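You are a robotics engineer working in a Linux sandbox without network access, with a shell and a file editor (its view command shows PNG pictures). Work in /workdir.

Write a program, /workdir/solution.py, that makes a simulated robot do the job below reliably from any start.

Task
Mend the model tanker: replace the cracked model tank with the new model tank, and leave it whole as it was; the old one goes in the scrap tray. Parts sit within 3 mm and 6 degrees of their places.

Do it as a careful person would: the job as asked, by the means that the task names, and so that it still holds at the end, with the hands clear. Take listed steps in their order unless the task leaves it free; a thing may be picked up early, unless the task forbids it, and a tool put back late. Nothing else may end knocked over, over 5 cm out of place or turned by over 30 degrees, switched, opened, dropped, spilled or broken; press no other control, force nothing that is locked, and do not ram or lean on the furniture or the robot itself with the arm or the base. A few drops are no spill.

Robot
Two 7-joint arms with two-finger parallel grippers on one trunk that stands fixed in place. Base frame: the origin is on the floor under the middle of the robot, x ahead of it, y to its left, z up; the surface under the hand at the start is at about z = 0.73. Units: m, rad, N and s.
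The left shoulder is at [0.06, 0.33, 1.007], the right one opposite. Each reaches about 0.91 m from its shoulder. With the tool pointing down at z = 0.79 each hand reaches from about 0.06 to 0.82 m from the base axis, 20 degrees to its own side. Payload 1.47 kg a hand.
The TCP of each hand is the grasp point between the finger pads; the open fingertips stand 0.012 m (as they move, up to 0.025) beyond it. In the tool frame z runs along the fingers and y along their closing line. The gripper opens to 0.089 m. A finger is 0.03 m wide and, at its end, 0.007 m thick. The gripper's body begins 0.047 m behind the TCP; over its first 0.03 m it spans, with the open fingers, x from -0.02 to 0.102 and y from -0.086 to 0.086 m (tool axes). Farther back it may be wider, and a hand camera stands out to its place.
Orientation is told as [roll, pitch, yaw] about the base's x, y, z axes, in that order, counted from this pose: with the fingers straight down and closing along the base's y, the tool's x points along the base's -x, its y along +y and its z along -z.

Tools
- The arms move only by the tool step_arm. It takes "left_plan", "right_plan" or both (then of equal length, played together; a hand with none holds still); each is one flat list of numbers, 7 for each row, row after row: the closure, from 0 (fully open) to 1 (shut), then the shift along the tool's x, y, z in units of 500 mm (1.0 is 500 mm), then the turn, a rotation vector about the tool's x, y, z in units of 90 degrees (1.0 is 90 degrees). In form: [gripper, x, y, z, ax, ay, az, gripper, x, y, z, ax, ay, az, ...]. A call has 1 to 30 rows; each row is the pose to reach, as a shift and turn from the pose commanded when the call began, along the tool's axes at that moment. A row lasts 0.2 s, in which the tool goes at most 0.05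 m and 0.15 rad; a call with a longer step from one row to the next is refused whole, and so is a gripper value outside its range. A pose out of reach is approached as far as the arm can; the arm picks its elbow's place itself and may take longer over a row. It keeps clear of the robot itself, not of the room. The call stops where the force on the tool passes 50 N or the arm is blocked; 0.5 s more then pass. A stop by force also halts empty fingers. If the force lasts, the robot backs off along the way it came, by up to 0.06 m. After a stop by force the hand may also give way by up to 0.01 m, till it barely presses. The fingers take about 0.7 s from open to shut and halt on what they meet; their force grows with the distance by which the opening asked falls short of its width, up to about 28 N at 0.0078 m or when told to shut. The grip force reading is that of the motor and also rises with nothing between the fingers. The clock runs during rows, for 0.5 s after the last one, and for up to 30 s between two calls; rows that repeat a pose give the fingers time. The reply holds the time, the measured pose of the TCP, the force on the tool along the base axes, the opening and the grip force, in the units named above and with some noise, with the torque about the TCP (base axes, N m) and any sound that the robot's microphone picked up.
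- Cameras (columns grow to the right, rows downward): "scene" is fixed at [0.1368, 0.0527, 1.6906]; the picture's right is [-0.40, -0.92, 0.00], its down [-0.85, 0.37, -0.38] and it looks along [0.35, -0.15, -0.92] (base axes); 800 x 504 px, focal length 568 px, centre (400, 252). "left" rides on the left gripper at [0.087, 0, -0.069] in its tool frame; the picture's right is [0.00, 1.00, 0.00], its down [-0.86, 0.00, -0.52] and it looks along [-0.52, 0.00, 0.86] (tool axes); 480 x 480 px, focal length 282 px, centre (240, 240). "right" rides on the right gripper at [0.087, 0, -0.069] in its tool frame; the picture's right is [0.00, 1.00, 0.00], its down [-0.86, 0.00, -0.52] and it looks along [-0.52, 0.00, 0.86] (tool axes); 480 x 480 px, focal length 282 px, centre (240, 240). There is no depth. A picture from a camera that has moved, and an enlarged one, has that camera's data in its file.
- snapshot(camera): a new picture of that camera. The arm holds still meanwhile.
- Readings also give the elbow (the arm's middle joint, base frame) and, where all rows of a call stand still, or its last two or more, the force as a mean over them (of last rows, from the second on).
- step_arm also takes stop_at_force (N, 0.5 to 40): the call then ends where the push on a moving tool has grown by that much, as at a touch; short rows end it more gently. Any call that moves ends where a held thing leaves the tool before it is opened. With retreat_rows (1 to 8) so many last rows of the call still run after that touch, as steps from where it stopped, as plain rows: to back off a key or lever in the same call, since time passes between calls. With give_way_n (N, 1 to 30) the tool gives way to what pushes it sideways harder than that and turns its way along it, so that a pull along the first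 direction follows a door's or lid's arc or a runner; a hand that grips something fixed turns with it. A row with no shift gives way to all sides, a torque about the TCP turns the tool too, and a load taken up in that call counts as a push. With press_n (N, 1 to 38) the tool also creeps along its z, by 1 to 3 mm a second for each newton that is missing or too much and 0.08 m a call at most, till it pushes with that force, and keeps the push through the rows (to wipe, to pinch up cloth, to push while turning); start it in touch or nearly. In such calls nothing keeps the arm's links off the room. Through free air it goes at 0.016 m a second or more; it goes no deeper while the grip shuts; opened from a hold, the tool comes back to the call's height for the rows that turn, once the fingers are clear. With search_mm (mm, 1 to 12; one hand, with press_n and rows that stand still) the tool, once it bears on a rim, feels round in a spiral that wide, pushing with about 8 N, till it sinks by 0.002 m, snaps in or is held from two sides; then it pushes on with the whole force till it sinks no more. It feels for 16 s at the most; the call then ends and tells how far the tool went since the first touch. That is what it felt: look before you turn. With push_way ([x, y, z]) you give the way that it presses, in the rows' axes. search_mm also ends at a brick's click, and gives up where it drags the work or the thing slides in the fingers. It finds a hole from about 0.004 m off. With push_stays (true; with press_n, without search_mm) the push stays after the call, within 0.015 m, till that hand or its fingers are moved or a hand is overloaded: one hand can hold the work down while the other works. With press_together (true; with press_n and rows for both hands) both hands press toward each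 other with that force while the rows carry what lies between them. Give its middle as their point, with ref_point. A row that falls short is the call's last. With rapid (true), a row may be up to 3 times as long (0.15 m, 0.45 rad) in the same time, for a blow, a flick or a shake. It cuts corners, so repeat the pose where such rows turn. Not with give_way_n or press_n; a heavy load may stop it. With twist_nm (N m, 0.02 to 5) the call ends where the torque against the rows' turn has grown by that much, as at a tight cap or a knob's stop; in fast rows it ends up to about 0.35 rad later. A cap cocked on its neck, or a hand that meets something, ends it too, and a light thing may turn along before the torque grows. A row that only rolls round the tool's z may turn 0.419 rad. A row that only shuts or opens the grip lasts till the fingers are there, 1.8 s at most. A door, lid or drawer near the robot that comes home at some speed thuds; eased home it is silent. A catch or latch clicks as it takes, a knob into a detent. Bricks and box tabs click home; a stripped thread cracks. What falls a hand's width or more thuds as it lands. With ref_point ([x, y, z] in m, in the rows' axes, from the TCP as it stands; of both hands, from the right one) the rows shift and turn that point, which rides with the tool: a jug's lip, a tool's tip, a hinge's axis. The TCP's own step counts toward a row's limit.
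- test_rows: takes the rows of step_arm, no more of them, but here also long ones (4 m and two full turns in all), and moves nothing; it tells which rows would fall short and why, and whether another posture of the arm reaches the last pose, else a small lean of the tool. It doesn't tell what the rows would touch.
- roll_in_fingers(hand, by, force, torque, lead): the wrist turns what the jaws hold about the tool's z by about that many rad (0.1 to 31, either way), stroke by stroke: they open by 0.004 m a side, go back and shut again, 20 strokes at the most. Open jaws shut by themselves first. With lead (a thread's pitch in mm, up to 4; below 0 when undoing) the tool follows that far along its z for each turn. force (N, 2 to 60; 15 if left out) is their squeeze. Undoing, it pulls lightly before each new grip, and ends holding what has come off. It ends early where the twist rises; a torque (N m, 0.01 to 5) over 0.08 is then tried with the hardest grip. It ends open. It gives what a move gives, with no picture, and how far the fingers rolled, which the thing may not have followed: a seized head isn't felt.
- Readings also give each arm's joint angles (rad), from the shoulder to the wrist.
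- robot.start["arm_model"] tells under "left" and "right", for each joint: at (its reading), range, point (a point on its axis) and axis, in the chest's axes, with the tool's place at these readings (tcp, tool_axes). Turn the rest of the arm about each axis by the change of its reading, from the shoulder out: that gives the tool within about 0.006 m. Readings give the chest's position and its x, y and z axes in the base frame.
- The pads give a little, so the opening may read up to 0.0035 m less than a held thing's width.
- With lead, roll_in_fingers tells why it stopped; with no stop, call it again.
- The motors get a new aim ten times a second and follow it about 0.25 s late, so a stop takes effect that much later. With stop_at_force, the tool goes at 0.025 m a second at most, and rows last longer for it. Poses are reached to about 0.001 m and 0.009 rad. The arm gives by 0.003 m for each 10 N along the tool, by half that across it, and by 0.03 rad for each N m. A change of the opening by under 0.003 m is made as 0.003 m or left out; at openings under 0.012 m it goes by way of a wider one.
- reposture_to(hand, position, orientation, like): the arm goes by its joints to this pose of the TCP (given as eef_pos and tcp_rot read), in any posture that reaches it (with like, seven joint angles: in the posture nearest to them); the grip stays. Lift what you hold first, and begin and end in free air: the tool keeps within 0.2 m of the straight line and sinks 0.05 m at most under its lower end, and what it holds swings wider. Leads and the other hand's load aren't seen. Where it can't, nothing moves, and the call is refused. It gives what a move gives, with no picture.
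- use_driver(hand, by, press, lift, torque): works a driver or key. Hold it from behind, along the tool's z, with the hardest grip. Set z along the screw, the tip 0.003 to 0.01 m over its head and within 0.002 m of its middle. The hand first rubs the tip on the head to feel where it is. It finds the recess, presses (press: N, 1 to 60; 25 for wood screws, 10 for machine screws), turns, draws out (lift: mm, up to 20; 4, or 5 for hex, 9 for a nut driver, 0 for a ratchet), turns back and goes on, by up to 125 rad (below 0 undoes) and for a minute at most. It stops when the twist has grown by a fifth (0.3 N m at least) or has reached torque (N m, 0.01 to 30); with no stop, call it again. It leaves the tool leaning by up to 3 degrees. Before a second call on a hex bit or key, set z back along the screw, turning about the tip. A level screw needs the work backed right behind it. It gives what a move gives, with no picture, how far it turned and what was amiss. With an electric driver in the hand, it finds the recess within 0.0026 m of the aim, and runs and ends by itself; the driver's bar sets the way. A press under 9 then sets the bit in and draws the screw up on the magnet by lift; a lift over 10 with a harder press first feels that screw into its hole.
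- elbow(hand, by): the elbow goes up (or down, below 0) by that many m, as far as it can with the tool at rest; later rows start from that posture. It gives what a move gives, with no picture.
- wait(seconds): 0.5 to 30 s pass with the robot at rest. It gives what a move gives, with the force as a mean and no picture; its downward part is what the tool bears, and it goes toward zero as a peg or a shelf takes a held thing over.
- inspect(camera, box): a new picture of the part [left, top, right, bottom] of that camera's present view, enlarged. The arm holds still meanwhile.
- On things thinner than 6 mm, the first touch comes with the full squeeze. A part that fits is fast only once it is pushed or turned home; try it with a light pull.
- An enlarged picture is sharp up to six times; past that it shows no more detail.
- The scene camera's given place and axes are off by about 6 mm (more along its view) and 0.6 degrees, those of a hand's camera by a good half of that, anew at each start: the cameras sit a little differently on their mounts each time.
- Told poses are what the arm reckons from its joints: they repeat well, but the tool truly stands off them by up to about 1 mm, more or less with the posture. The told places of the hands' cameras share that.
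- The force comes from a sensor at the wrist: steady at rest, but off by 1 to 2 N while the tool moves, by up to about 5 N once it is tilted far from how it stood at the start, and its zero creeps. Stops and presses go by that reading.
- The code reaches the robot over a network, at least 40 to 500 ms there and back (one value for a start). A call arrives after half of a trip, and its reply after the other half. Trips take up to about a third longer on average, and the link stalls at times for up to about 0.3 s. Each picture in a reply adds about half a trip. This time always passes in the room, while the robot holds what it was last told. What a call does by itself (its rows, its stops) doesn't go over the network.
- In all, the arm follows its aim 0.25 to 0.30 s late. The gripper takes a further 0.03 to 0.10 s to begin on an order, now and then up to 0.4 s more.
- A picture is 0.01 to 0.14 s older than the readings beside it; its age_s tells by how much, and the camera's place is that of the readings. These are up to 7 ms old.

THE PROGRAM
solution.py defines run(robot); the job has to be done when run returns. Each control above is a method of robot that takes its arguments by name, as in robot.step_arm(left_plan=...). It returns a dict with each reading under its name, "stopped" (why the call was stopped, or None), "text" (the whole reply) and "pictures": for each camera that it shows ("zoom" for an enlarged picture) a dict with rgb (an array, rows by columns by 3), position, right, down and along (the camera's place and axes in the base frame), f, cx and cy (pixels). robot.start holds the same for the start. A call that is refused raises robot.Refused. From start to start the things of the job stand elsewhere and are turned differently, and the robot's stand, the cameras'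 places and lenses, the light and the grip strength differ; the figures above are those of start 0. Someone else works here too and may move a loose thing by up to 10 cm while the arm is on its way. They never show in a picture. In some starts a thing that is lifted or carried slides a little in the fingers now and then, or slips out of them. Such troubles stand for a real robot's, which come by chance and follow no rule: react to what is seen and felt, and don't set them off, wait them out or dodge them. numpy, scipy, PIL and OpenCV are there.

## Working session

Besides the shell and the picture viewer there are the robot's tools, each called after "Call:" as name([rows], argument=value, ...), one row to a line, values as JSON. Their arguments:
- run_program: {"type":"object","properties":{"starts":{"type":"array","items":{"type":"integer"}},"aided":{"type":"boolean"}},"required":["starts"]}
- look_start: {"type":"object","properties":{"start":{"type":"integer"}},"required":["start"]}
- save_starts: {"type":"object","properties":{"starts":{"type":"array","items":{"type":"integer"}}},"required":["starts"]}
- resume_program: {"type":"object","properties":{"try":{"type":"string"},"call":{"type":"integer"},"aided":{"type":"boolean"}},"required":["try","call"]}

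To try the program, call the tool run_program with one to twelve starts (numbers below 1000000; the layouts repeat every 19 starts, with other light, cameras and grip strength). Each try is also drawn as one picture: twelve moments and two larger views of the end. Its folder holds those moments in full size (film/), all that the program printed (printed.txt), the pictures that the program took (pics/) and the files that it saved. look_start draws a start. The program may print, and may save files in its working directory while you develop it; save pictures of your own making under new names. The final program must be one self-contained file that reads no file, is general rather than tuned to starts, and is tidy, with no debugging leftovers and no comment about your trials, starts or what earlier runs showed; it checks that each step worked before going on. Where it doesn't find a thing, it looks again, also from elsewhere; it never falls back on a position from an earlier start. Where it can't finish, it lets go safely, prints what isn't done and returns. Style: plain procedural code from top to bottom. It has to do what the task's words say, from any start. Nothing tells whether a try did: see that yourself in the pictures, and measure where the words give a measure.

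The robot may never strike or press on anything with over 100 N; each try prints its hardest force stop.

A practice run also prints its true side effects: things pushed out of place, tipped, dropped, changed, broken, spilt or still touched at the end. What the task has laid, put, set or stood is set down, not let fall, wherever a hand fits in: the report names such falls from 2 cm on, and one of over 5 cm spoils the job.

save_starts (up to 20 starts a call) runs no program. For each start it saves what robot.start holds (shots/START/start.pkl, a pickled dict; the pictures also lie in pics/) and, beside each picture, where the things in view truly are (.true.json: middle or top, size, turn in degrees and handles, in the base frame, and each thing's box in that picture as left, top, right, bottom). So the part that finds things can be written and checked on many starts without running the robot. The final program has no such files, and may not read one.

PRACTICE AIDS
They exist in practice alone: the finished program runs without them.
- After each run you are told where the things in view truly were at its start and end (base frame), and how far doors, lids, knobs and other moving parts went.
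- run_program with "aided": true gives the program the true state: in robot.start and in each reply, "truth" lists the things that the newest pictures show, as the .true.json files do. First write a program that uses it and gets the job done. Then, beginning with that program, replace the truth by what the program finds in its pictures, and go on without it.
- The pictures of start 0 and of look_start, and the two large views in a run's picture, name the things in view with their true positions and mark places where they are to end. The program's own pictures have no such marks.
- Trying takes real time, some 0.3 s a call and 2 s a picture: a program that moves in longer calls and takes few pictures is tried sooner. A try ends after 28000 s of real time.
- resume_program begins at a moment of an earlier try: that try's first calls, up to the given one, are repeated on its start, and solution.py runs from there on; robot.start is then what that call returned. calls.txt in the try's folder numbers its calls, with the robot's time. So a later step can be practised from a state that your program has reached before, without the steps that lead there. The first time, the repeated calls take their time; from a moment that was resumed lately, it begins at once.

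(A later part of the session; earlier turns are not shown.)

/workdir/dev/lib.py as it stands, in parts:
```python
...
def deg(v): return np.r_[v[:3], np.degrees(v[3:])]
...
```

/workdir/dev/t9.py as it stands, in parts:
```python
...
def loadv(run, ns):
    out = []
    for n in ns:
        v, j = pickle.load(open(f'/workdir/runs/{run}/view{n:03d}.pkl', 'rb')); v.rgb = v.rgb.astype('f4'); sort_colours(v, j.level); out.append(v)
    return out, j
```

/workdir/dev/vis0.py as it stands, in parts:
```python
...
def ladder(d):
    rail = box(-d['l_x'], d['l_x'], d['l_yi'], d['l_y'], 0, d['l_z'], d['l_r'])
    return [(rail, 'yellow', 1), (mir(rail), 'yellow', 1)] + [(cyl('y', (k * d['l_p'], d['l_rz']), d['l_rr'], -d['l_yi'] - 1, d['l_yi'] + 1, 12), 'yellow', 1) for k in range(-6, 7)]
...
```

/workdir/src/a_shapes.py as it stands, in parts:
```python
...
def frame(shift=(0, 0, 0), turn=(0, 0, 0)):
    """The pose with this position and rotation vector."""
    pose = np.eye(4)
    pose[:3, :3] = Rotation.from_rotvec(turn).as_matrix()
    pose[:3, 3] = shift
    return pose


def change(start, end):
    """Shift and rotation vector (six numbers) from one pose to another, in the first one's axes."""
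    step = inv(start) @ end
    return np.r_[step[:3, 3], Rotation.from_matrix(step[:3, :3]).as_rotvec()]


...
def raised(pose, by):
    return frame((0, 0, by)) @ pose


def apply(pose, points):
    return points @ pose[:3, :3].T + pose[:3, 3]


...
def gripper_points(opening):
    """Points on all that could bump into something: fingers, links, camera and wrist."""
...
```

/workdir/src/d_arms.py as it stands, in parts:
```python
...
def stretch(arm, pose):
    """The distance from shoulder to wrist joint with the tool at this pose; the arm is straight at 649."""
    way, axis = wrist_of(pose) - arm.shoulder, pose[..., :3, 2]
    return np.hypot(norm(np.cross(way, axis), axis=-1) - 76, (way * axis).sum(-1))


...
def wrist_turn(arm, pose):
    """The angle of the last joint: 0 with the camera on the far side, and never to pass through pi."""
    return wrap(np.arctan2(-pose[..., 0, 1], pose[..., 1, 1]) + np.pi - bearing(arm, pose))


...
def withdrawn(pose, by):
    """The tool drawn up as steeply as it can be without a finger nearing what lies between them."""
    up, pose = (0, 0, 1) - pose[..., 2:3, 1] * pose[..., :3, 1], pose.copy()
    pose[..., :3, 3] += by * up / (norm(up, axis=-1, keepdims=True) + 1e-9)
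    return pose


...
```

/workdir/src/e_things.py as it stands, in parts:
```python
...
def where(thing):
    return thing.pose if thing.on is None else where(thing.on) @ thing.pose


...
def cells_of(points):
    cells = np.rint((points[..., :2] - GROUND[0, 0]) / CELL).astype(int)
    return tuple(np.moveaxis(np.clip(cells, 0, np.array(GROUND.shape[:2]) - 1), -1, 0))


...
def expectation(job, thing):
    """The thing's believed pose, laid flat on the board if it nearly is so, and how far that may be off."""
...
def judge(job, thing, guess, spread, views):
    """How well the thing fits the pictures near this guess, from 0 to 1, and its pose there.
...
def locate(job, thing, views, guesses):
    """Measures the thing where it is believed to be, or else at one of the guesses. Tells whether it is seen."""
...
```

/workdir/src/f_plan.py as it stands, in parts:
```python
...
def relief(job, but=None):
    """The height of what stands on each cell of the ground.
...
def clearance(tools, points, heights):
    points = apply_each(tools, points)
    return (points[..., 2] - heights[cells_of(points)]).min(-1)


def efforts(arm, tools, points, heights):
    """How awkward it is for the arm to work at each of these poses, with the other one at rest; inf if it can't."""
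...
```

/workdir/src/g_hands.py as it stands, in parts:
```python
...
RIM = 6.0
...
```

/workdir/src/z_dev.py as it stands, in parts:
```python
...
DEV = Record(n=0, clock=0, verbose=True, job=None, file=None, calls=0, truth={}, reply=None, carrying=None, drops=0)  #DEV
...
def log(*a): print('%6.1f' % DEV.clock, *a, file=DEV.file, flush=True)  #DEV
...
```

View /workdir/runs/035_start41/film.png

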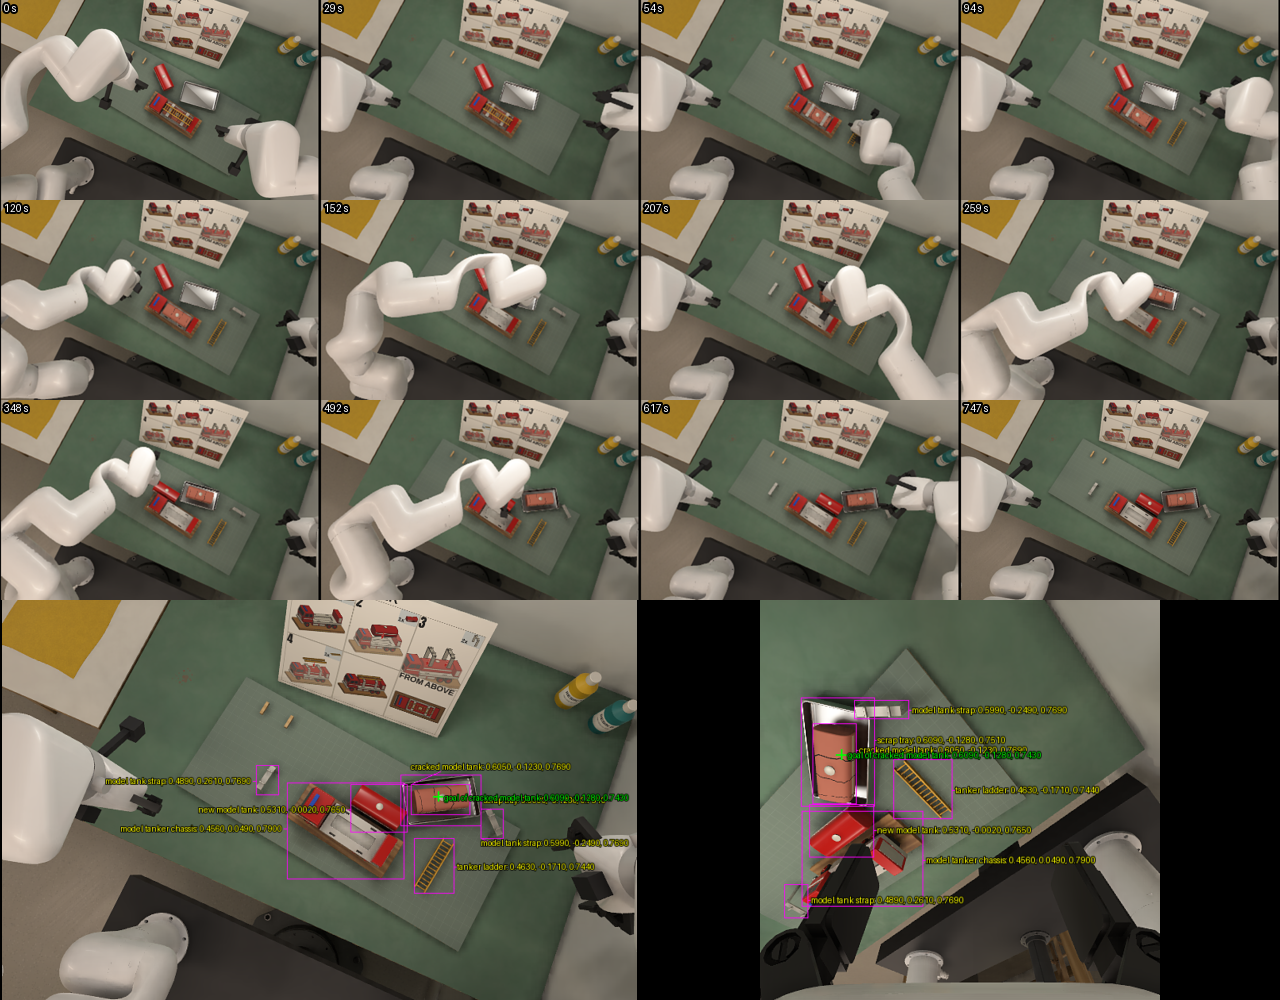

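```bash
cd /workdir; awk '$1>375 && $1<540' runs/035_start44/log.txt | grep -v judge | cut -c1-220; awk '$1>375 && $1<560' runs/035_start44/truth.txt | cut -c1-330
```

```text
 376.1       c144 right [610.   52.  871.5] off [-0.3  0.4  0.2] F [0.1, 0.5, -0.4] open 54.1 elb -0.2111 q3 -0.30  
 376.1 view 38 c145
 376.1 hold new tank [0.94] [ 0.1  -0.09  0.21 -0.02 -0.04 -0.07]
 376.1 plan new tank 3.7 right tilt 0.82 0.59 w 54 c 0 cam 1.0 to [ 687.9  -16.6  783.3 -108.     0. ] chassis stretch [439, 542]
 383.6       c146 right [667.3  -4.5 917.7] off [-0.6  0.2 -0.3] F [0.5, 0.8, -0.3] open 54.1 elb -0.2569 q3 0.29  
 386.1       c147 right [686.1 -22.8 891.8] off [-0.1 -0.3  1.3] F [-0.7, 0.2, 0.0] open 54.1 elb -0.2979 q3 0.38  
 386.1 view 39 c148
 386.1 hold new tank [0.94] [-0.02  0.06  0.    0.    0.05  0.01]
 386.1 locate chassis 0.91 [ 688.2  -18.1  737.4 -108.2    0.1] ERR [-0.1 -1.  -1.3] yaw -0.2 tilt 0
 388.9       c149 right [686.5 -23.3 886.1] off [-0.   0.6 -0.2] F [-0.1, 0.3, -0.4] open 54.1 elb -0.2971 q3 0.38  
 391.8       c150 right [686.4 -23.3 840.4] off [-0.1  0.6 -0.1] F [0.0, 0.3, -0.1] open 54.1 elb -0.2961 q3 0.39  
 393.0       c151 right [683.6 -22.7 843.8] off [-0.3 -0.1  0.3] F [0.0, -0.4, -0.6] open 54.1 elb -0.284 q3 0.33  
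 393.0 view 40 c152
 393.0 hold new tank [0.61] [-0.2   0.01  0.06  0.01  0.07 -0.  ]
 393.0 locate chassis 0.69 [ 689.4  -18.4  737.6 -108.8    0.1] ERR [ 1.2 -1.5 -1. ] yaw -0.8 tilt 0
 395.9       c153 right [684.8 -22.5 841.4] off [ 0.   0.6 -0.3] F [-0.2, 0.2, 0.1] open 54.1 elb -0.2821 q3 0.32  
 397.7       c154 right [684.8 -22.2 837.4] off [ 0.   0.9 -0. ] F [0.2, 0.3, -0.2] open 54.1 elb -0.2819 q3 0.32  
 397.7 enter (-1, -1) (0, 0) depth 3.6 at [-0.76 -0.28  0.05 -0.02 -0.16 -0.24] F [0.2, 0.3, -0.2]
 399.6       c155 right [682.4 -19.3 837.1] off [-0.2 -0.6 -0.2] F [-0.1, -0.7, -0.3] open 54.1 elb -0.2799 q3 0.32  
 399.6    side F [-0.1, -0.7, -0.3]
 401.6       c156 right [686.4 -22.8 832.8] off [-0.3  0.2  0.1] F [-0.8, -2.2, 0.1] open 54.1 elb -0.2929 q3 0.38  
 401.6    upright F [-0.8, -2.2, 0.1]
 403.9       c157 right [686.4 -22.9 829.2] off [-0.5  0.6  8.5] F [0.3, -0.2, 0.9] open 54.1 elb -0.294 q3 0.38  stopped in row 8 (right hand): touch
 403.9    down -0.5 F [0.3, -0.2, 0.9]
 405.2       c158 right [686.3 -22.8 829.1] off [-0.1  0.1 -0.1] F [0.0, 0.4, 0.4] open 71.6 elb -0.294 q3 0.38  
 406.7       c159 right [685.8 -23.5 888.7] off [-0.9 -0.5 -0.5] F [0.0, 0.2, 0.3] open 71.6 elb -0.2941 q3 0.36  
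 406.7 view 41 c160
 406.7 locate chassis 0.68 [ 689.   -17.1  736.5 -108.3    0.1] ERR [ 0.7 -0.1 -2. ] yaw -0.3 tilt 0
 406.7 locate new tank 0.92 [ 688.3  -17.5  782.1 -108.7    0.3] ERR [ 0.5 -0.5 -1.2] yaw -0.7 tilt 0
 406.7 placed new tank [ 0.52 -0.59  0.58 -0.25 -0.15 -0.43]
 406.7 ==== front strap True
 406.7 plan front strap 2.5 right tilt 0.20 0.20 w 62 c 0 cam -1.0 to [ 700.3   17.   781.6 -108.3    0.1] chassis stretch [590, 628]
 412.2       c161 right [ 747.5 -190.2  846.6] off [-1.2  1.  -0.6] F [0.0, 0.1, -0.1] open 79.5 elb -0.2979 q3 0.23  
 412.2 view 42 c162
 412.2 locate front strap 0.55 [ 751.8 -193.8  736.2  161.8    0. ] ERR [ 0.8 -1.8 -3.1] yaw -0.2 tilt 0
 414.1       c163 right [ 750.2 -192.7  830.9] off [0.2 0.5 0.5] F [0.2, 0.2, 0.4] open 79.9 elb -0.299 q3 0.22  
 416.8       c164 right [ 750.2 -193.   785.5] off [0.2 0.2 0.1] F [0.1, 0.3, 0.3] open 79.5 elb -0.3001 q3 0.23  
 418.8       c165 right [ 750.  -193.   785.6] off [-0.   0.2  0.2] F [0.1, 0.3, 0.4] open 62.4 elb -0.3001 q3 0.23  
 421.0       c166 right [ 750.1 -193.1  794.3] off [ 0.1  0.1 -0.1] F [0.3, 0.3, 0.1] open 62.4 elb -0.3009 q3 0.23  
 422.9       c167 right [ 749.4 -193.1  845.2] off [-0.6  0.1 -0.2] F [0.2, 0.3, 0.2] open 62.4 elb -0.3019 q3 0.24  
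 422.9 view 43 c168
 422.9 hold front strap [0.77] [ 0.56 -0.02  0.68  0.01  0.07 -0.  ]
 422.9 plan front strap 2.1 right tilt 0.20 0.20 w 62 c 0 cam -1.0 to [ 700.3   17.   781.6 -108.3    0.1] chassis stretch [600, 628]
 428.8       c169 right [699.9  15.8 890.8] off [-0.1  0.1  0.5] F [0.2, -0.1, 0.4] open 62.4 elb -0.2531 q3 0.60  
 428.8 view 44 c170
 428.8 hold front strap [0.83] [ 0.29  0.04 -0.76  0.    0.35  0.01]
 428.8 locate chassis 0.76 [ 688.   -18.2  737.7 -108.3    0.1] ERR [-0.3 -1.  -1. ] yaw -0.3 tilt 0
 431.6       c171 right [699.   15.4 886.4] off [-0.2 -0.1 -0.1] F [0.4, 0.1, 0.1] open 62.4 elb -0.251 q3 0.60  
 434.3       c172 right [698.7  15.8 843.1] off [-0.5  0.3  0. ] F [0.2, 0.1, 0.1] open 62.4 elb -0.2571 q3 0.62  
 435.8       c173 right [700.   18.6 842.3] off [-1.7 -4.5 -0.3] F [0.0, 0.3, 0.5] open 62.4 elb -0.2 q3 0.36  
 435.8 view 45 c174
 435.8 hold front strap [0.71] [-0.04 -0.02  0.47 -0.   -0.31  0.01]
 435.8 locate chassis 0.75 [ 688.2  -18.3  737.3 -108.3    0.1] ERR [-0.2 -1.1 -1.3] yaw -0.3 tilt 0
 438.9       c175 right [698.8  18.6 841.8] off [-2.9 -4.   1.9] F [0.1, -0.1, 0.0] open 62.4 elb -0.196 q3 0.35  
 440.6       c176 right [697.6  18.3 839.3] off [-4.1 -4.3  3.7] F [0.5, 0.1, 0.2] open 62.4 elb -0.189 q3 0.28  
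 440.6 enter (-1, -1) (0, 0) depth 7.4 at [ 4.08 -2.24  2.67  0.36  2.23 -0.26] F [0.5, 0.1, 0.2]
 442.2       c177 right [697.1  18.4 839.6] off [-5.7 -7.5  0.4] F [1.3, -0.5, 0.3] open 62.4 elb -0.1909 q3 0.28  
 442.2    side F [1.3, -0.5, 0.3]
 443.5       c178 right [696.6  18.1 839.8] off [-3.   1.9  1.7] F [2.1, -0.5, 0.6] open 62.4 elb -0.1883 q3 0.29  
 443.5 TROUBLE the right hand fell short of its aim
 447.3       c179 right [675.6   7.3 898.4] off [-0.3  0.3 -1.4] F [0.1, 0.6, -0.2] open 62.4 elb -0.218 q3 0.31  
 447.3 plan front strap 10.9 right tilt 0.03 0.20 w 62 c 0 cam -1.0 to [ 536.  -218.   737.5  161.7    0. ] None stretch [650, 379]
 452.1       c180 right [ 534.9 -217.6  845.6] off [-0.1  0.1 -0.9] F [0.2, 0.5, 0.0] open 62.4 elb -0.3071 q3 0.02  
 452.1 view 46 c181
 452.1 hold front strap [0.82] [-0.13 -0.04  0.05 -0.    0.07  0.01]
 457.0       c182 right [ 534.7 -217.4  791.4] off [-0.3  0.3 -0.1] F [0.0, 0.3, 0.2] open 62.4 elb -0.2979 q3 -0.00  
 459.3       c183 right [ 534.5 -217.3  786.1] off [-0.5  0.4 11.6] F [0.2, 0.2, 0.3] open 62.4 elb -0.2971 q3 -0.01  stopped in row 8 (right hand): touch
 459.3 stand True dz -0.4
 460.5       c184 right [ 534.5 -217.3  786.1] off [0. 0. 0.] F [0.2, 0.2, 0.4] open 80.5 elb -0.2971 q3 -0.01  
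 462.0       c185 right [ 534.1 -217.7  846.3] off [-0.5 -0.7  0.2] F [0.0, 0.1, -0.1] open 80.5 elb -0.3069 q3 0.02  
 462.0 view 47 c186
 462.0 locate front strap 0.53 [ 536.4 -218.3  737.4  161.8    0. ] ERR [ 1.4 -1.3 -1.9] yaw -0.2 tilt 0
 462.0 parked front strap None
 464.5       c187 right [ 534.6 -218.2  937.3] off [-0.1 -0.6 -0.2] F [0.3, 0.1, -0.2] open 80.5 elb -0.317 q3 0.04  
 466.1       c188 right [ 500.3 -310.7 1060.5] off [ 0.3 -0.7  0.5] F [0.0, 0.2, 0.2] open 80.5 elb -0.3319 q3 -0.07  
 471.6       c189 right [ 560.2 -220.2 1079.9] off [ 0.2 -0.2 -0.1] F [0.3, 0.4, 0.1] open 80.5 elb -0.3271 q3 -0.26  
 472.8       c190 right [ 559.9 -220.6 1080. ] off [-0.1 -0.6  0. ] F [-0.1, 0.5, 0.0] open 88.8 elb -0.3271 q3 -0.26  
 477.2       c191 left [ 560.4  240.7 1080.5] off [0.4 0.7 0.5] F [-0.1, 0.2, 0.6] open 88.8 elb 0.329 q3 -0.30  
 477.2 view 48 c192
 477.2 view 49 c193
 477.2 board 0.69 [644.  10.] 1.0
 477.2 locate chassis 0.47 [ 685.7  -17.7  738.  -108.6    0. ] ERR [ 0.5 -0.7 -0.6] yaw 0.4 tilt 0
 477.2 locate scrap tray 0.88 [ 636.4 -252.2  737.8   90.8    0. ] ERR [-1.6 -0.2 -1.2] yaw -0.2 tilt 0
 477.2 locate cracked tank 0.85 [ 619.1 -224.4  745.2  -78.9    7.3] ERR [-1.6 -0.5 -3.3] yaw 0.1 tilt 7
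 477.2 locate front strap 0.99 [ 533.9 -216.6  737.6  161.8    0. ] ERR [-1.1  0.4 -1.7] yaw -0.2 tilt 0
 477.2 locate rear strap 0.64 [560.2 -72.  738.5 160.8   0. ] ERR [ 0.2  0.  -0.8] yaw -1.2 tilt 0
 477.2 locate ladder 0.67 [ 580.6   61.1  738.6 -107.2    0.4] ERR [-2.4 -9.9 -0.5] yaw 0.8 tilt 0
 477.2 board 0.69 [644.  10.] 1.0
 477.2 ==== front strap True
 477.2 plan front strap 2.3 right tilt 0.20 0.20 w 62 c 0 cam 1.0 to [ 697.2   16.4  782.9 -108.6    0. ] chassis stretch [377, 625]
 484.9       c194 left [ 329.3  399.9 1056.5] off [-0.7 -0.1 -0.5] F [0.1, 0.2, 0.0] open 88.8 elb 0.2949 q3 -0.01  
 489.0       c195 right [ 531.7 -215.5  846.5] off [-0.5  0.5 -0.3] F [0.2, 0.4, -0.1] open 79.9 elb -0.3021 q3 -0.12  
 489.0 view 50 c196
 489.0 locate front strap 0.57 [ 535.  -218.   737.9  162.1    0. ] ERR [-0.  -1.  -1.4] yaw 0.1 tilt 0
 491.0       c197 right [ 533.3 -217.8  832. ] off [ 0.1 -0.4 -0.1] F [0.3, 0.4, 0.0] open 79.9 elb -0.299 q3 -0.12  
 493.7       c198 right [ 532.6 -217.2  786.5] off [-0.6  0.2 -0.6] F [0.3, 0.1, 0.3] open 79.9 elb -0.2878 q3 -0.12  
 495.7       c199 right [ 532.6 -217.2  786.8] off [-0.6  0.2 -0.3] F [0.2, 0.0, 0.4] open 62.4 elb -0.2878 q3 -0.12  
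 497.9       c200 right [ 532.7 -217.6  795.8] off [-0.5 -0.2 -0.3] F [0.4, 0.6, 0.0] open 62.4 elb -0.291 q3 -0.11  
 499.7       c201 right [ 532.8 -217.4  846.7] off [-0.4  0.  -0.4] F [0.0, 0.0, -0.4] open 62.4 elb -0.3029 q3 -0.10  
 499.7 view 51 c202
 499.7 hold front strap [0.74] [ 0.46  0.01 -0.68  0.03 -0.57 -0.  ]
 499.7 plan front strap 1.9 right tilt 0.19 0.20 w 62 c 0 cam 1.0 to [ 697.2   16.4  782.9 -108.6    0. ] chassis stretch [395, 625]
 507.3       c203 right [629.6 -79.7 898.2] off [-0.8  0.1 -0.3] F [0.3, 0.6, 0.2] open 62.4 elb -0.2139 q3 -0.29  
 511.4       c204 right [696.   13.8 892.7] off [-0.5 -0.2  0.2] F [0.4, -0.1, 1.8] open 62.4 elb -0.1771 q3 -0.53  
 511.4 view 52 c205
 511.4 hold front strap [0.84] [ 0.02 -0.07 -5.32 -0.03  0.05  0.  ]
 511.4 locate chassis 0.40 [ 685.   -18.6  736.8 -109.2    0.1] ERR [-0.1 -1.6 -1.8] yaw -0.2 tilt 0
 515.2       c206 right [695.7  13.9 892.4] off [-0.4  0.8  3.9] F [-0.7, 0.2, 7.1] open 62.4 elb -0.178 q3 -0.53  
 516.6       c207 right [695.6  14.  892.5] off [-0.5  0.9 44.9] F [0.8, 0.3, 2.0] open 62.4 elb -0.177 q3 -0.53  stopped in row 3 (right hand): touch
 516.6 TROUBLE the front strap met something above its seat
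 520.1       c208 right [692.3  11.9 952.2] off [-0.4 -0.3 -0.3] F [0.4, 0.5, 0.0] open 62.4 elb -0.187 q3 -0.53  
 520.1 plan front strap 18.1 right tilt 0.20 0.20 w 62 c 0 cam 1.0 to [ 752.  -194.   737.4  160.8    0. ] None stretch [652, 592]
 526.6       c209 right [ 688.8 -134.4  911.8] off [-0.2 -0.6  0.4] F [0.3, 0.4, 0.4] open 62.4 elb -0.2249 q3 -0.21  
 530.4       c210 right [ 748.5 -193.8  852.8] off [-1.2 -0.5  0.5] F [0.2, 0.1, 0.5] open 62.4 elb -0.2822 q3 0.06  
 530.4 view 53 c211
 530.4 hold front strap [0.79] [ 0.1  -0.02  0.08 -0.02  0.05  0.  ]
 535.3       c212 right [ 749.9 -193.2  796.5] off [ 0.1  0.1 -0.7] F [0.5, -0.2, 0.3] open 62.4 elb -0.281 q3 0.06  
 537.5       c213 right [ 749.8 -193.   791.8] off [-0.   0.3 11.6] F [0.4, 0.3, 1.1] open 62.4 elb -0.281 q3 0.06  stopped in row 7 (right hand): touch
 537.5 stand True dz -0.4
 539.2       c214 right [ 749.8 -193.1  791.8] off [ 0.  -0.1  0. ] F [0.4, 0.3, 0.4] open 80.5 elb -0.281 q3 0.06  
 376.1 c146 ed model tank [[622, -227, 775, -79, 7]] el tank strap [[751, -192, 769, 162, 0], [560, -72, 769, 162, 0]] anker chassis [[694, 0, 790, -108, 0]] ew model tank [[668, -4, 898, -78, 19]] scrap tray [[638, -252, 751, -89, 0]] tanker ladder [[583, 71, 744, -108, 0]] anker leaflet [[968, -18, 863, -93, 0]]
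 383.6 c147 ed model tank [[622, -227, 775, -79, 7]] el tank strap [[751, -192, 769, 162, 0], [560, -72, 769, 162, 0]] anker chassis [[694, 0, 790, -108, 0]] ew model tank [[688, -16, 873, -108, 0]] scrap tray [[638, -252, 751, -89, 0]] tanker ladder [[583, 71, 744, -108, 0]] anker leaflet [[968, -18, 863, -93, 0]]
 386.1 c148 ed model tank [[622, -227, 775, -79, 7]] el tank strap [[751, -192, 769, 162, 0], [560, -72, 769, 162, 0]] anker chassis [[694, 0, 790, -108, 0]] ew model tank [[687, -16, 871, -108, 0]] scrap tray [[638, -252, 751, -89, 0]] tanker ladder [[583, 71, 744, -108, 0]] anker leaflet [[968, -18, 863, -93, 0]]
 386.1 c149 ed model tank [[622, -227, 775, -79, 7]] el tank strap [[751, -192, 769, 162, 0], [560, -72, 769, 162, 0]] anker chassis [[694, 0, 790, -108, 0]] ew model tank [[688, -17, 867, -108, 0]] scrap tray [[638, -252, 751, -89, 0]] tanker ladder [[583, 71, 744, -108, 0]] anker leaflet [[968, -18, 863, -93, 0]]
 388.9 c150 ed model tank [[622, -227, 775, -79, 7]] el tank strap [[751, -192, 769, 162, 0], [560, -72, 769, 162, 0]] anker chassis [[694, 0, 790, -108, 0]] ew model tank [[688, -17, 822, -108, 0]] scrap tray [[638, -252, 751, -89, 0]] tanker ladder [[583, 71, 744, -108, 0]] anker leaflet [[968, -18, 863, -93, 0]]
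 391.8 c151 ed model tank [[622, -227, 775, -79, 7]] el tank strap [[751, -192, 769, 162, 0], [560, -72, 769, 162, 0]] anker chassis [[694, 0, 790, -108, 0]] ew model tank [[687, -18, 825, -108, 6]] scrap tray [[638, -252, 751, -89, 0]] tanker ladder [[583, 71, 744, -108, 0]] anker leaflet [[968, -18, 863, -93, 0]]
 393.0 c152 ed model tank [[622, -227, 775, -79, 7]] el tank strap [[751, -192, 769, 162, 0], [560, -72, 769, 162, 0]] anker chassis [[694, 0, 790, -108, 0]] ew model tank [[686, -17, 825, -108, 7]] scrap tray [[638, -252, 751, -89, 0]] tanker ladder [[583, 71, 744, -108, 0]] anker leaflet [[968, -18, 863, -93, 0]]
 393.0 c153 ed model tank [[622, -227, 775, -79, 7]] el tank strap [[751, -192, 769, 162, 0], [560, -72, 769, 162, 0]] anker chassis [[694, 0, 790, -108, 0]] ew model tank [[688, -18, 823, -109, 6]] scrap tray [[638, -252, 751, -89, 0]] tanker ladder [[583, 71, 744, -108, 0]] anker leaflet [[968, -18, 863, -93, 0]]
 395.9 c154 ed model tank [[622, -227, 775, -79, 7]] el tank strap [[751, -192, 769, 162, 0], [560, -72, 769, 162, 0]] anker chassis [[694, 0, 790, -108, 0]] ew model tank [[688, -18, 819, -109, 7]] scrap tray [[638, -252, 751, -89, 0]] tanker ladder [[583, 71, 744, -108, 0]] anker leaflet [[968, -18, 863, -93, 0]]
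 397.7 c155 ed model tank [[622, -227, 775, -79, 7]] el tank strap [[751, -192, 769, 162, 0], [560, -72, 769, 162, 0]] anker chassis [[694, 0, 790, -108, 0]] ew model tank [[686, -15, 818, -109, 7]] scrap tray [[638, -252, 751, -89, 0]] tanker ladder [[583, 71, 744, -108, 0]] anker leaflet [[968, -18, 863, -93, 0]]
 399.6 c156 ed model tank [[622, -227, 775, -79, 7]] el tank strap [[751, -192, 769, 162, 0], [560, -72, 769, 162, 0]] anker chassis [[694, 0, 790, -108, 0]] ew model tank [[688, -17, 814, -108, 0]] scrap tray [[638, -252, 751, -89, 0]] tanker ladder [[583, 71, 744, -108, 0]] anker leaflet [[968, -18, 863, -93, 0]]
 401.6 c157 ed model tank [[622, -227, 775, -79, 7]] el tank strap [[751, -192, 769, 162, 0], [560, -72, 769, 162, 0]] anker chassis [[694, 0, 790, -108, 0]] ew model tank [[688, -17, 810, -108, 0]] scrap tray [[638, -252, 751, -89, 0]] tanker ladder [[583, 71, 744, -108, 0]] anker leaflet [[968, -18, 863, -93, 0]]
 418.8 c166 ed model tank [[622, -227, 775, -79, 7]] el tank strap [[751, -192, 778, 162, 0], [560, -72, 769, 162, 0]] anker chassis [[694, 0, 790, -108, 0]] ew model tank [[688, -17, 810, -108, 0]] scrap tray [[638, -252, 751, -89, 0]] tanker ladder [[583, 71, 744, -108, 0]] anker leaflet [[968, -18, 863, -93, 0]]
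 421.0 c167 ed model tank [[622, -227, 775, -79, 7]] el tank strap [[750, -192, 829, 162, 0], [560, -72, 769, 162, 0]] anker chassis [[694, 0, 790, -108, 0]] ew model tank [[688, -17, 810, -108, 0]] scrap tray [[638, -252, 751, -89, 0]] tanker ladder [[583, 71, 744, -108, 0]] anker leaflet [[968, -18, 863, -93, 0]]
 422.9 c168 ed model tank [[622, -227, 775, -79, 7]] el tank strap [[751, -192, 829, 162, 0], [560, -72, 769, 162, 0]] anker chassis [[694, 0, 790, -108, 0]] ew model tank [[688, -17, 810, -108, 0]] scrap tray [[638, -252, 751, -89, 0]] tanker ladder [[583, 71, 744, -108, 0]] anker leaflet [[968, -18, 863, -93, 0]]
 422.9 c169 ed model tank [[622, -227, 775, -79, 7]] el tank strap [[700, 18, 874, -108, 0], [560, -72, 769, 162, 0]] anker chassis [[694, 0, 790, -108, 0]] ew model tank [[688, -17, 810, -108, 0]] scrap tray [[638, -252, 751, -89, 0]] tanker ladder [[583, 71, 744, -108, 0]] anker leaflet [[968, -18, 863, -93, 0]]
 428.8 c171 ed model tank [[622, -227, 775, -79, 7]] el tank strap [[699, 18, 870, -108, 1], [560, -72, 769, 162, 0]] anker chassis [[694, 0, 790, -108, 0]] ew model tank [[688, -17, 810, -108, 0]] scrap tray [[638, -252, 751, -89, 0]] tanker ladder [[583, 71, 744, -108, 0]] anker leaflet [[968, -18, 863, -93, 0]]
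 431.6 c172 ed model tank [[622, -227, 775, -79, 7]] el tank strap [[699, 18, 827, -108, 1], [560, -72, 769, 162, 0]] anker chassis [[694, 0, 790, -108, 0]] ew model tank [[688, -16, 810, -108, 0]] scrap tray [[638, -252, 751, -89, 0]] tanker ladder [[583, 71, 744, -108, 0]] anker leaflet [[968, -18, 863, -93, 0]]
 434.3 c173 ed model tank [[622, -227, 775, -79, 7]] el tank strap [[700, 18, 826, -108, 8], [560, -72, 769, 162, 0]] anker chassis [[694, 0, 790, -108, 0]] ew model tank [[688, -17, 810, -108, 0]] scrap tray [[638, -252, 751, -89, 0]] tanker ladder [[583, 71, 744, -108, 0]] anker leaflet [[968, -18, 863, -93, 0]]
 435.8 c174 ed model tank [[622, -227, 775, -79, 7]] el tank strap [[700, 19, 826, -108, 8], [560, -72, 769, 162, 0]] anker chassis [[694, 0, 790, -108, 0]] ew model tank [[688, -17, 810, -108, 0]] scrap tray [[638, -252, 751, -89, 0]] tanker ladder [[583, 71, 744, -108, 0]] anker leaflet [[968, -18, 863, -93, 0]]
 435.8 c175 ed model tank [[622, -227, 775, -79, 7]] el tank strap [[699, 18, 825, -108, 9], [560, -72, 769, 162, 0]] anker chassis [[694, 0, 790, -108, 0]] ew model tank [[688, -16, 810, -108, 0]] scrap tray [[638, -252, 751, -89, 0]] tanker ladder [[583, 71, 744, -108, 0]] anker leaflet [[968, -18, 863, -93, 0]]
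 438.9 c176 ed model tank [[622, -227, 775, -79, 7]] el tank strap [[697, 17, 823, -108, 9], [560, -72, 769, 162, 0]] anker chassis [[694, 0, 790, -108, 0]] ew model tank [[687, -16, 811, -108, 2]] scrap tray [[638, -252, 751, -89, 0]] tanker ladder [[583, 71, 744, -108, 0]] anker leaflet [[968, -18, 863, -93, 0]]
 440.6 c177 ed model tank [[622, -227, 775, -79, 7]] el tank strap [[697, 17, 823, -108, 10], [560, -72, 769, 162, 0]] anker chassis [[694, 0, 790, -108, 0]] ew model tank [[687, -16, 811, -108, 3]] scrap tray [[638, -252, 751, -89, 0]] tanker ladder [[583, 71, 744, -108, 0]] anker leaflet [[968, -18, 863, -93, 0]]
 442.2 c178 ed model tank [[622, -227, 775, -79, 7]] el tank strap [[696, 17, 823, -108, 10], [560, -72, 769, 162, 0]] anker chassis [[694, 0, 790, -108, 0]] ew model tank [[686, -16, 811, -108, 5]] scrap tray [[638, -252, 751, -89, 0]] tanker ladder [[583, 71, 744, -108, 0]] anker leaflet [[968, -18, 863, -93, 0]]
 443.5 c179 ed model tank [[622, -227, 775, -79, 7]] el tank strap [[675, 6, 882, -108, 10], [560, -72, 769, 162, 0]] anker chassis [[691, 0, 790, -109, 0]] ew model tank [[672, -18, 817, -107, 0]] scrap tray [[638, -252, 751, -89, 0]] tanker ladder [[583, 71, 744, -108, 0]] anker leaflet [[968, -18, 863, -93, 0]]
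 447.3 c180 ed model tank [[622, -227, 775, -79, 7]] el tank strap [[536, -217, 829, 162, 0], [560, -72, 769, 162, 0]] anker chassis [[691, 0, 790, -109, 0]] ew model tank [[672, -18, 817, -107, 0]] scrap tray [[638, -252, 751, -89, 0]] tanker ladder [[583, 71, 744, -108, 0]]
 452.1 c181 ed model tank [[622, -227, 775, -79, 7]] el tank strap [[535, -217, 828, 162, 0], [560, -72, 769, 162, 0]] anker chassis [[691, 0, 790, -109, 0]] ew model tank [[672, -18, 817, -107, 0]] scrap tray [[638, -252, 751, -89, 0]] tanker ladder [[583, 71, 744, -108, 0]]
 452.1 c182 ed model tank [[622, -227, 775, -79, 7]] el tank strap [[535, -217, 774, 162, 0], [560, -72, 769, 162, 0]] anker chassis [[691, 0, 790, -109, 0]] ew model tank [[672, -18, 817, -107, 0]] scrap tray [[638, -252, 751, -89, 0]] tanker ladder [[583, 71, 744, -108, 0]]
 457.0 c183 ed model tank [[622, -227, 775, -79, 7]] el tank strap [[535, -217, 769, 162, 0], [560, -72, 769, 162, 0]] anker chassis [[691, 0, 790, -109, 0]] ew model tank [[672, -18, 817, -107, 0]] scrap tray [[638, -252, 751, -89, 0]] tanker ladder [[583, 71, 744, -108, 0]]
 495.7 c200 ed model tank [[622, -227, 775, -79, 7]] el tank strap [[535, -217, 778, 162, 0], [560, -72, 769, 162, 0]] anker chassis [[691, 0, 790, -109, 0]] ew model tank [[672, -18, 817, -107, 0]] scrap tray [[638, -252, 751, -89, 0]] tanker ladder [[583, 71, 744, -108, 0]]
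 497.9 c201 ed model tank [[622, -227, 775, -79, 7]] el tank strap [[535, -217, 829, 162, 0], [560, -72, 769, 162, 0]] anker chassis [[691, 0, 790, -109, 0]] ew model tank [[672, -18, 817, -107, 0]] scrap tray [[638, -252, 751, -89, 0]] tanker ladder [[583, 71, 744, -108, 0]]
 499.7 c202 ed model tank [[622, -227, 775, -79, 7]] el tank strap [[536, -217, 829, 162, 0], [560, -72, 769, 162, 0]] anker chassis [[691, 0, 790, -109, 0]] ew model tank [[672, -18, 817, -107, 0]] scrap tray [[638, -252, 751, -89, 0]] tanker ladder [[583, 71, 744, -108, 0]]
 499.7 c203 ed model tank [[622, -227, 775, -79, 7]] el tank strap [[628, -79, 875, 2, 0], [560, -72, 769, 162, 0]] anker chassis [[691, 0, 790, -109, 0]] ew model tank [[672, -18, 817, -107, 0]] scrap tray [[638, -252, 751, -89, 0]] tanker ladder [[583, 71, 744, -108, 0]] anker leaflet [[968, -18, 863, -93, 0]]
 507.3 c204 ed model tank [[622, -227, 775, -79, 7]] el tank strap [[697, 17, 870, -108, 1], [560, -72, 769, 162, 0]] anker chassis [[691, 0, 790, -109, 0]] ew model tank [[671, -18, 817, -107, 0]] scrap tray [[638, -252, 751, -89, 0]] tanker ladder [[583, 71, 744, -108, 0]] anker leaflet [[968, -18, 863, -93, 0]]
 511.4 c205 ed model tank [[622, -227, 775, -79, 7]] el tank strap [[697, 17, 870, -108, 1], [560, -72, 769, 162, 0]] anker chassis [[691, 0, 790, -109, 0]] ew model tank [[671, -18, 818, -107, 1]] scrap tray [[638, -252, 751, -89, 0]] tanker ladder [[583, 71, 744, -108, 0]] anker leaflet [[968, -18, 863, -93, 0]]
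 511.4 c206 ed model tank [[622, -227, 775, -79, 7]] el tank strap [[697, 17, 869, -109, 1], [560, -72, 769, 162, 0]] anker chassis [[691, 0, 790, -109, 0]] ew model tank [[671, -18, 817, -107, 0]] scrap tray [[638, -252, 751, -89, 0]] tanker ladder [[583, 71, 744, -108, 0]] anker leaflet [[968, -18, 863, -93, 0]]
 516.6 c208 ed model tank [[622, -227, 775, -79, 7]] el tank strap [[693, 15, 929, -109, 1], [560, -72, 769, 162, 0]] anker chassis [[691, 0, 790, -109, 0]] ew model tank [[671, -18, 817, -107, 0]] scrap tray [[638, -252, 751, -89, 0]] tanker ladder [[583, 71, 744, -108, 0]] anker leaflet [[968, -18, 863, -93, 0]]
 520.1 c209 ed model tank [[622, -227, 775, -79, 7]] el tank strap [[688, -136, 889, 66, 1], [560, -72, 769, 162, 0]] anker chassis [[691, 0, 790, -109, 0]] ew model tank [[671, -18, 817, -107, 0]] scrap tray [[638, -252, 751, -89, 0]] tanker ladder [[583, 71, 744, -108, 0]] anker leaflet [[968, -18, 863, -93, 0]]
 526.6 c210 ed model tank [[622, -227, 775, -79, 7]] el tank strap [[752, -193, 830, 161, 1], [560, -72, 769, 162, 0]] anker chassis [[691, 0, 790, -109, 0]] ew model tank [[671, -18, 817, -107, 0]] scrap tray [[638, -252, 751, -89, 0]] tanker ladder [[583, 71, 744, -108, 0]] anker leaflet [[968, -18, 863, -93, 0]]
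 530.4 c211 ed model tank [[622, -227, 775, -79, 7]] el tank strap [[752, -194, 830, 161, 1], [560, -72, 769, 162, 0]] anker chassis [[691, 0, 790, -109, 0]] ew model tank [[671, -18, 817, -107, 0]] scrap tray [[638, -252, 751, -89, 0]] tanker ladder [[583, 71, 744, -108, 0]] anker leaflet [[968, -18, 863, -93, 0]]
 530.4 c212 ed model tank [[622, -227, 775, -79, 7]] el tank strap [[753, -193, 774, 161, 1], [560, -72, 769, 162, 0]] anker chassis [[691, 0, 790, -109, 0]] ew model tank [[671, -18, 817, -107, 0]] scrap tray [[638, -252, 751, -89, 0]] tanker ladder [[583, 71, 744, -108, 0]] anker leaflet [[968, -18, 863, -93, 0]]  resin bottle
 535.3 c213 ed model tank [[622, -227, 775, -79, 7]] el tank strap [[753, -193, 769, 161, 1], [560, -72, 769, 162, 0]] anker chassis [[691, 0, 790, -109, 0]] ew model tank [[671, -18, 817, -107, 0]] scrap tray [[638, -252, 751, -89, 0]] tanker ladder [[583, 71, 744, -108, 0]] anker leaflet [[968, -18, 863, -93, 0]]  resin bottle
 537.5 c214 ed model tank [[622, -227, 775, -79, 7]] el tank strap [[753, -192, 769, 161, 0], [560, -72, 769, 162, 0]] anker chassis [[691, 0, 790, -109, 0]] ew model tank [[671, -18, 817, -107, 0]] scrap tray [[638, -252, 751, -89, 0]] tanker ladder [[583, 71, 744, -108, 0]] anker leaflet [[968, -18, 863, -93, 0]]  resin bottle
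 540.8 c217 ed model tank [[622, -227, 775, -79, 7]] el tank strap [[753, -192, 769, 161, 0], [560, -72, 769, 162, 0]] anker chassis [[691, 0, 790, -109, 0]] ew model tank [[671, -18, 817, -107, 0]] scrap tray [[638, -252, 751, -89, 0]] tanker ladder [[583, 71, 744, -108, 0]] anker leaflet [[968, -18, 863, -93, 0]]
 543.1 c218 ed model tank [[622, -227, 775, -79, 7]] el tank strap [[753, -192, 769, 161, 0], [560, -72, 769, 162, 0]] anker chassis [[691, 0, 790, -109, 0]] ew model tank [[671, -18, 817, -107, 0]] scrap tray [[638, -252, 751, -89, 0]] tanker ladder [[583, 71, 744, -108, 0]]
```

```bash
cd /workdir; cat dev/t9.py; cat dev/t7.py; cat > dev/t20.py <<'E'
exec(open('/workdir/dev/t9.py').read().split('if __name__')[0]) if False else None
import sys; sys.path.insert(0, '/workdir/dev')
E
```

```text
exec(open('/workdir/dev/lib.py').read())
DEV.file = sys.stdout
def loadv(run, ns):
    out = []
    for n in ns:
        v, j = pickle.load(open(f'/workdir/runs/{run}/view{n:03d}.pkl', 'rb')); v.rgb = v.rgb.astype('f4'); sort_colours(v, j.level); out.append(v)
    return out, j
exec(open('/workdir/dev/lib.py').read())
DEV.file = open('/tmp/log.txt', 'w')
def true_job(k):
    st = pickle.load(open(f'shots/{k}/start.pkl', 'rb')); t = truth(k)
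    job = new_job(Record(start=st))
    for thing, n in ((job.chassis, 'model tanker chassis'), (job.tray, 'scrap tray'), (job.parts[1], 'new model tank')):
        thing.pose, thing.found = t[n], True
    b = ([x for kk in (k, k + 19) for c in ('scene', 'left', 'right') for x in json.load(open(f'/workdir/shots/{kk}/pics/000_{c}.true.json'))['things'] if 'board' in x['name'] and 'centre' in x] + [dict(centre=(.64, -.09), yaw=-88)])[0]
    job.on_board = (GROUND - np.array(b['centre'][:2]) * 1000) @ frame(turn=(0, 0, np.radians(b['yaw'] + 90)))[:2, :2]
    job.board = (abs(job.on_board) < (160, 380)).all(-1); job.free = job.board.copy()
    for a in job.arms: a.outmost = a.side * b['centre'][1] * 1000 + 420
    return job
def plan_all(job):
    out = []
    for _ in range(16):
        if not next_move(job): break
        part, home = next_move(job)
        try: arm, grasp, goal, carrier = plan(job, part, home)
        except TypeError as e: out.append('FAIL ' + str(e)); break
        o = f'{part.name[:3]}:{arm.name[0]}' + '%.0f' % (10 * np.arccos(min(1, -(where(part) @ grasp.tool)[2, 2]))) + ('c%.0f' % grasp.cost if grasp.cost else '')
        if part in job.straps and part.on is job.chassis:
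            cost, brace = hold_down_pose(job, other_arm(job, arm), part, where(part) @ grasp.tool, relief(job, part))
            o += f'[{cost:.0f} x{apply(inv(where(job.chassis)), brace[:3, 3])[0]:.0f}]'
        if carrier is job.chassis and part not in job.tanks and not agree(goal, homes(part)[0], 1, .1): o += 'FLIP'
        out.append(o)
        put_on(part, carrier, goal); part.placed = carrier is not None
        for a in job.arms: a.resting = a is not arm
    return out
if __name__ == '__main__' and sys.argv[0].endswith('t7.py'):
  for k in range(19):
    t0 = time.time(); job = true_job(k); t1 = time.time()
    print(k, *plan_all(job), '%.1f %.1f' % (t1 - t0, time.time() - t1))
  print([len(p.grasps) for p in job.parts])
```

```bash
cd /workdir; cat > dev/t20.py <<'E'
exec(open('/workdir/dev/t9.py').read())
vs, job = loadv('035_start44', [44])
arm = job.arms[1]; part = arm.holds; chassis = job.chassis; seat = part.seat
def tool(signs, out, height, roll, pitch):
    corner = np.r_[np.multiply(part.peg, signs), 0]
    shift = corner + np.sign(corner) * out + (0, 0, height)
    turn = (-signs[1] * part.slant[0] * roll, signs[0] * part.slant[1] * pitch, 0)
    return where(chassis) @ seat @ frame(shift, turn) @ frame(-corner) @ inv(part.pose)
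corners = list(itertools.product((-1, 1), repeat=2))
sl = np.array([tool(s, 0, RIM, 1, 1) for s in corners])
pts = gripper_points(62.3); H = relief(job)
print(efforts(arm, sl, pts, H), stretch(arm, sl), stretch(arm, raised(sl, 60)), stretch(arm, withdrawn(sl, 60)), clearance(sl, pts, H), wrist_turn(arm, sl))
for t in sl:
    p = apply(t, pts); c = p[:, 2] - H[cells_of(p)]; print(pts[c.argmin()], apply(inv(where(chassis)), p[c.argmin()]), c.min())
print(stretch(arm, tool((1,1),0,0,0,0)))
E
python dev/t20.py
```

```text
[inf inf inf inf] [664.07 664.07 582.95 582.95] [673.68 673.68 589.94 589.94] [673.72 673.72 590.02 590.02] [-14.41 -14.41  -6.99  -6.99] [0.75 0.75 0.87 0.87]
[  5.5  -31.15  20.34] [-49.97 -31.11  79.99] -14.414403751988743
[  5.5  -31.15  20.34] [-49.97 -31.11  79.99] -14.414403751988743
[ 16.5  -31.15  20.34] [-48.01 -31.09  87.42] -6.991042175937537
[ 16.5  -31.15  20.34] [-48.01 -31.09  87.42] -6.991042175937537
620.6299947912769
```

```bash
cd /workdir; for f in runs/0[23]*/log.txt; do awk '/====/{p=$3" "$4} /enter/{print p, $3, $4}' $f; done | sort | uniq -c
```

```text
     21 front strap (-1, -1)
     19 front strap (1, -1)
     34 ladder True (-1, -1)
     11 new tank (-1, -1)
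      8 new tank (-1, 1)
     10 new tank (1, -1)
     10 new tank (1, 1)
     39 rear strap (-1, -1)
     14 rear strap (1, -1)
```

```bash
cd /workdir; cat > dev/t20.py <<'E'
exec(open('/workdir/dev/t9.py').read())
import glob, os, io
DEV.file = io.StringIO()
for d in sorted(glob.glob('runs/03[0-5]*')):
    L = open(d + '/log.txt').read().split('\n')
    for i, l in enumerate(L):
        if ' board ' in l and ' view ' in L[i - 1] and ' view ' in L[i - 2] and float(l.split()[0]) > 30 and float(l.split()[0]) < 700:
            ns = [int(L[i - k].split()[2]) for k in (2, 1)]
            try: vs, job = loadv(os.path.basename(d), ns)
            except Exception as e: print(d, e); continue
            if job.ladder.on is job.chassis: continue
            locate(job, job.chassis, vs, [])
            out = []
            for p in job.parts:
                if p.on is job.chassis and p.found:
                    s, pose = judge(job, p, *expectation(job, p), vs)
                    out.append('%s %.2f %s' % (p.name, s, np.round(deg(change(where(p), pose))[:3], 1)))
            if out: print(d[5:], l.split()[0], *out, sep=' | ')
E
python dev/t20.py
```

```text
Traceback (most recent call last):
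  File "/workdir/dev/t20.py", line 5, in <module>
    L = open(d + '/log.txt').read().split('\n')
        ~~~~^^^^^^^^^^^^^^^^
FileNotFoundError: [Errno 2] No such file or directory: 'runs/030_start38/log.txt'
```

```bash
cd /workdir; sed -i "s#glob.glob('runs/03\[0-5\]\*')#glob.glob('runs/03[1-5]*')#" dev/t20.py; python dev/t20.py
```

```text
031_start34 | 313.4 | new tank 0.65 [ 0.9  0.4 -0.4]
031_start35 | 67.9 | cracked tank 0.69 [-1.3  0.1  0.7] | front strap 0.68 [-0.8  0.1  1.3] | rear strap 0.71 [-1.2  0.2  1.6]
031_start35 | 155.3 | cracked tank 0.54 [-0.6  0.5  0.4] | front strap 0.66 [ 0.4 -0.1 -0.1] | rear strap 0.61 [-0.8  0.3  1.2]
031_start35 | 243.3 | cracked tank 0.69 [-0.3 -0.1 -0.2] | front strap 0.71 [0.  0.  0.5] | rear strap 0.63 [-0.3  0.2  0.6]
031_start35 | 332.6 | cracked tank 0.68 [-0.3 -0.1 -0.4] | front strap 0.69 [ 0.1 -0.1  0.2] | rear strap 0.74 [-0.3  0.   0.6]
031_start35 | 421.2 | cracked tank 0.56 [-0.4  0.2 -0.1] | front strap 0.54 [ 0.1 -0.2  0. ] | rear strap 0.53 [-0.7  0.3  0.8]
031_start35 | 510.3 | cracked tank 0.66 [-0.4 -0.  -0.2] | front strap 0.75 [0.2 0.1 0.5] | rear strap 0.68 [-0.4  0.2  0.6]
031_start35 | 599.8 | cracked tank 0.69 [-0.3 -0.1 -0.5] | front strap 0.71 [ 0.1 -0.1  0.1] | rear strap 0.77 [-0.4 -0.   0.6]
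031_start35 | 688.8 | cracked tank 0.59 [-0.3  0.2 -0.4] | front strap 0.58 [ 0.2 -0.2 -0.1] | rear strap 0.60 [-0.3  0.   0.3]
031_start36 | 548.4 | new tank 0.79 [-0.2 -0.5 -0.4] | front strap 0.79 [-0.  -0.3  0.5] | rear strap 0.76 [-0.6 -0.8 -0.2]
032_start35 | 67.4 | cracked tank 0.71 [-0.3 -0.2 -0.4] | front strap 0.68 [0.1 0.1 0.1] | rear strap 0.74 [-0.3 -0.   0.5]
032_start36 | 492.4 | new tank 0.79 [ 0.1 -0.5 -0.5] | front strap 0.64 [ 1.3 -0.4  2.3] | rear strap 0.74 [ 0.  -0.6 -0.1]
032_start38 | 682.0 | new tank 0.60 [ 0.4 -0.4  0.1] | front strap 0.49 [-1.1  1.1  2.1]Traceback (most recent call last):
  File "/workdir/dev/t20.py", line 5, in <module>
    L = open(d + '/log.txt').read().split('\n')
        ~~~~^^^^^^^^^^^^^^^^
FileNotFoundError: [Errno 2] No such file or directory: 'runs/034_start41/log.txt'
```

```bash
cd /workdir; sed -i "s#glob.glob('runs/03\[1-5\]\*')#glob.glob('runs/035*')#" dev/t20.py; python dev/t20.py; ls runs/034*
```

```text
035_start44 | 477.2 | new tank 0.32 [-0.6 -3.6 -0.2]
035_start44 | 558.8 | new tank 0.37 [ 0.3 -2.7 -0.3]
035_start44 | 638.6 | new tank 0.32 [ 1.2 -4.2 -0.1]
a.png
calls.txt
film
film.png
pics
printed.txt
solution.py
```

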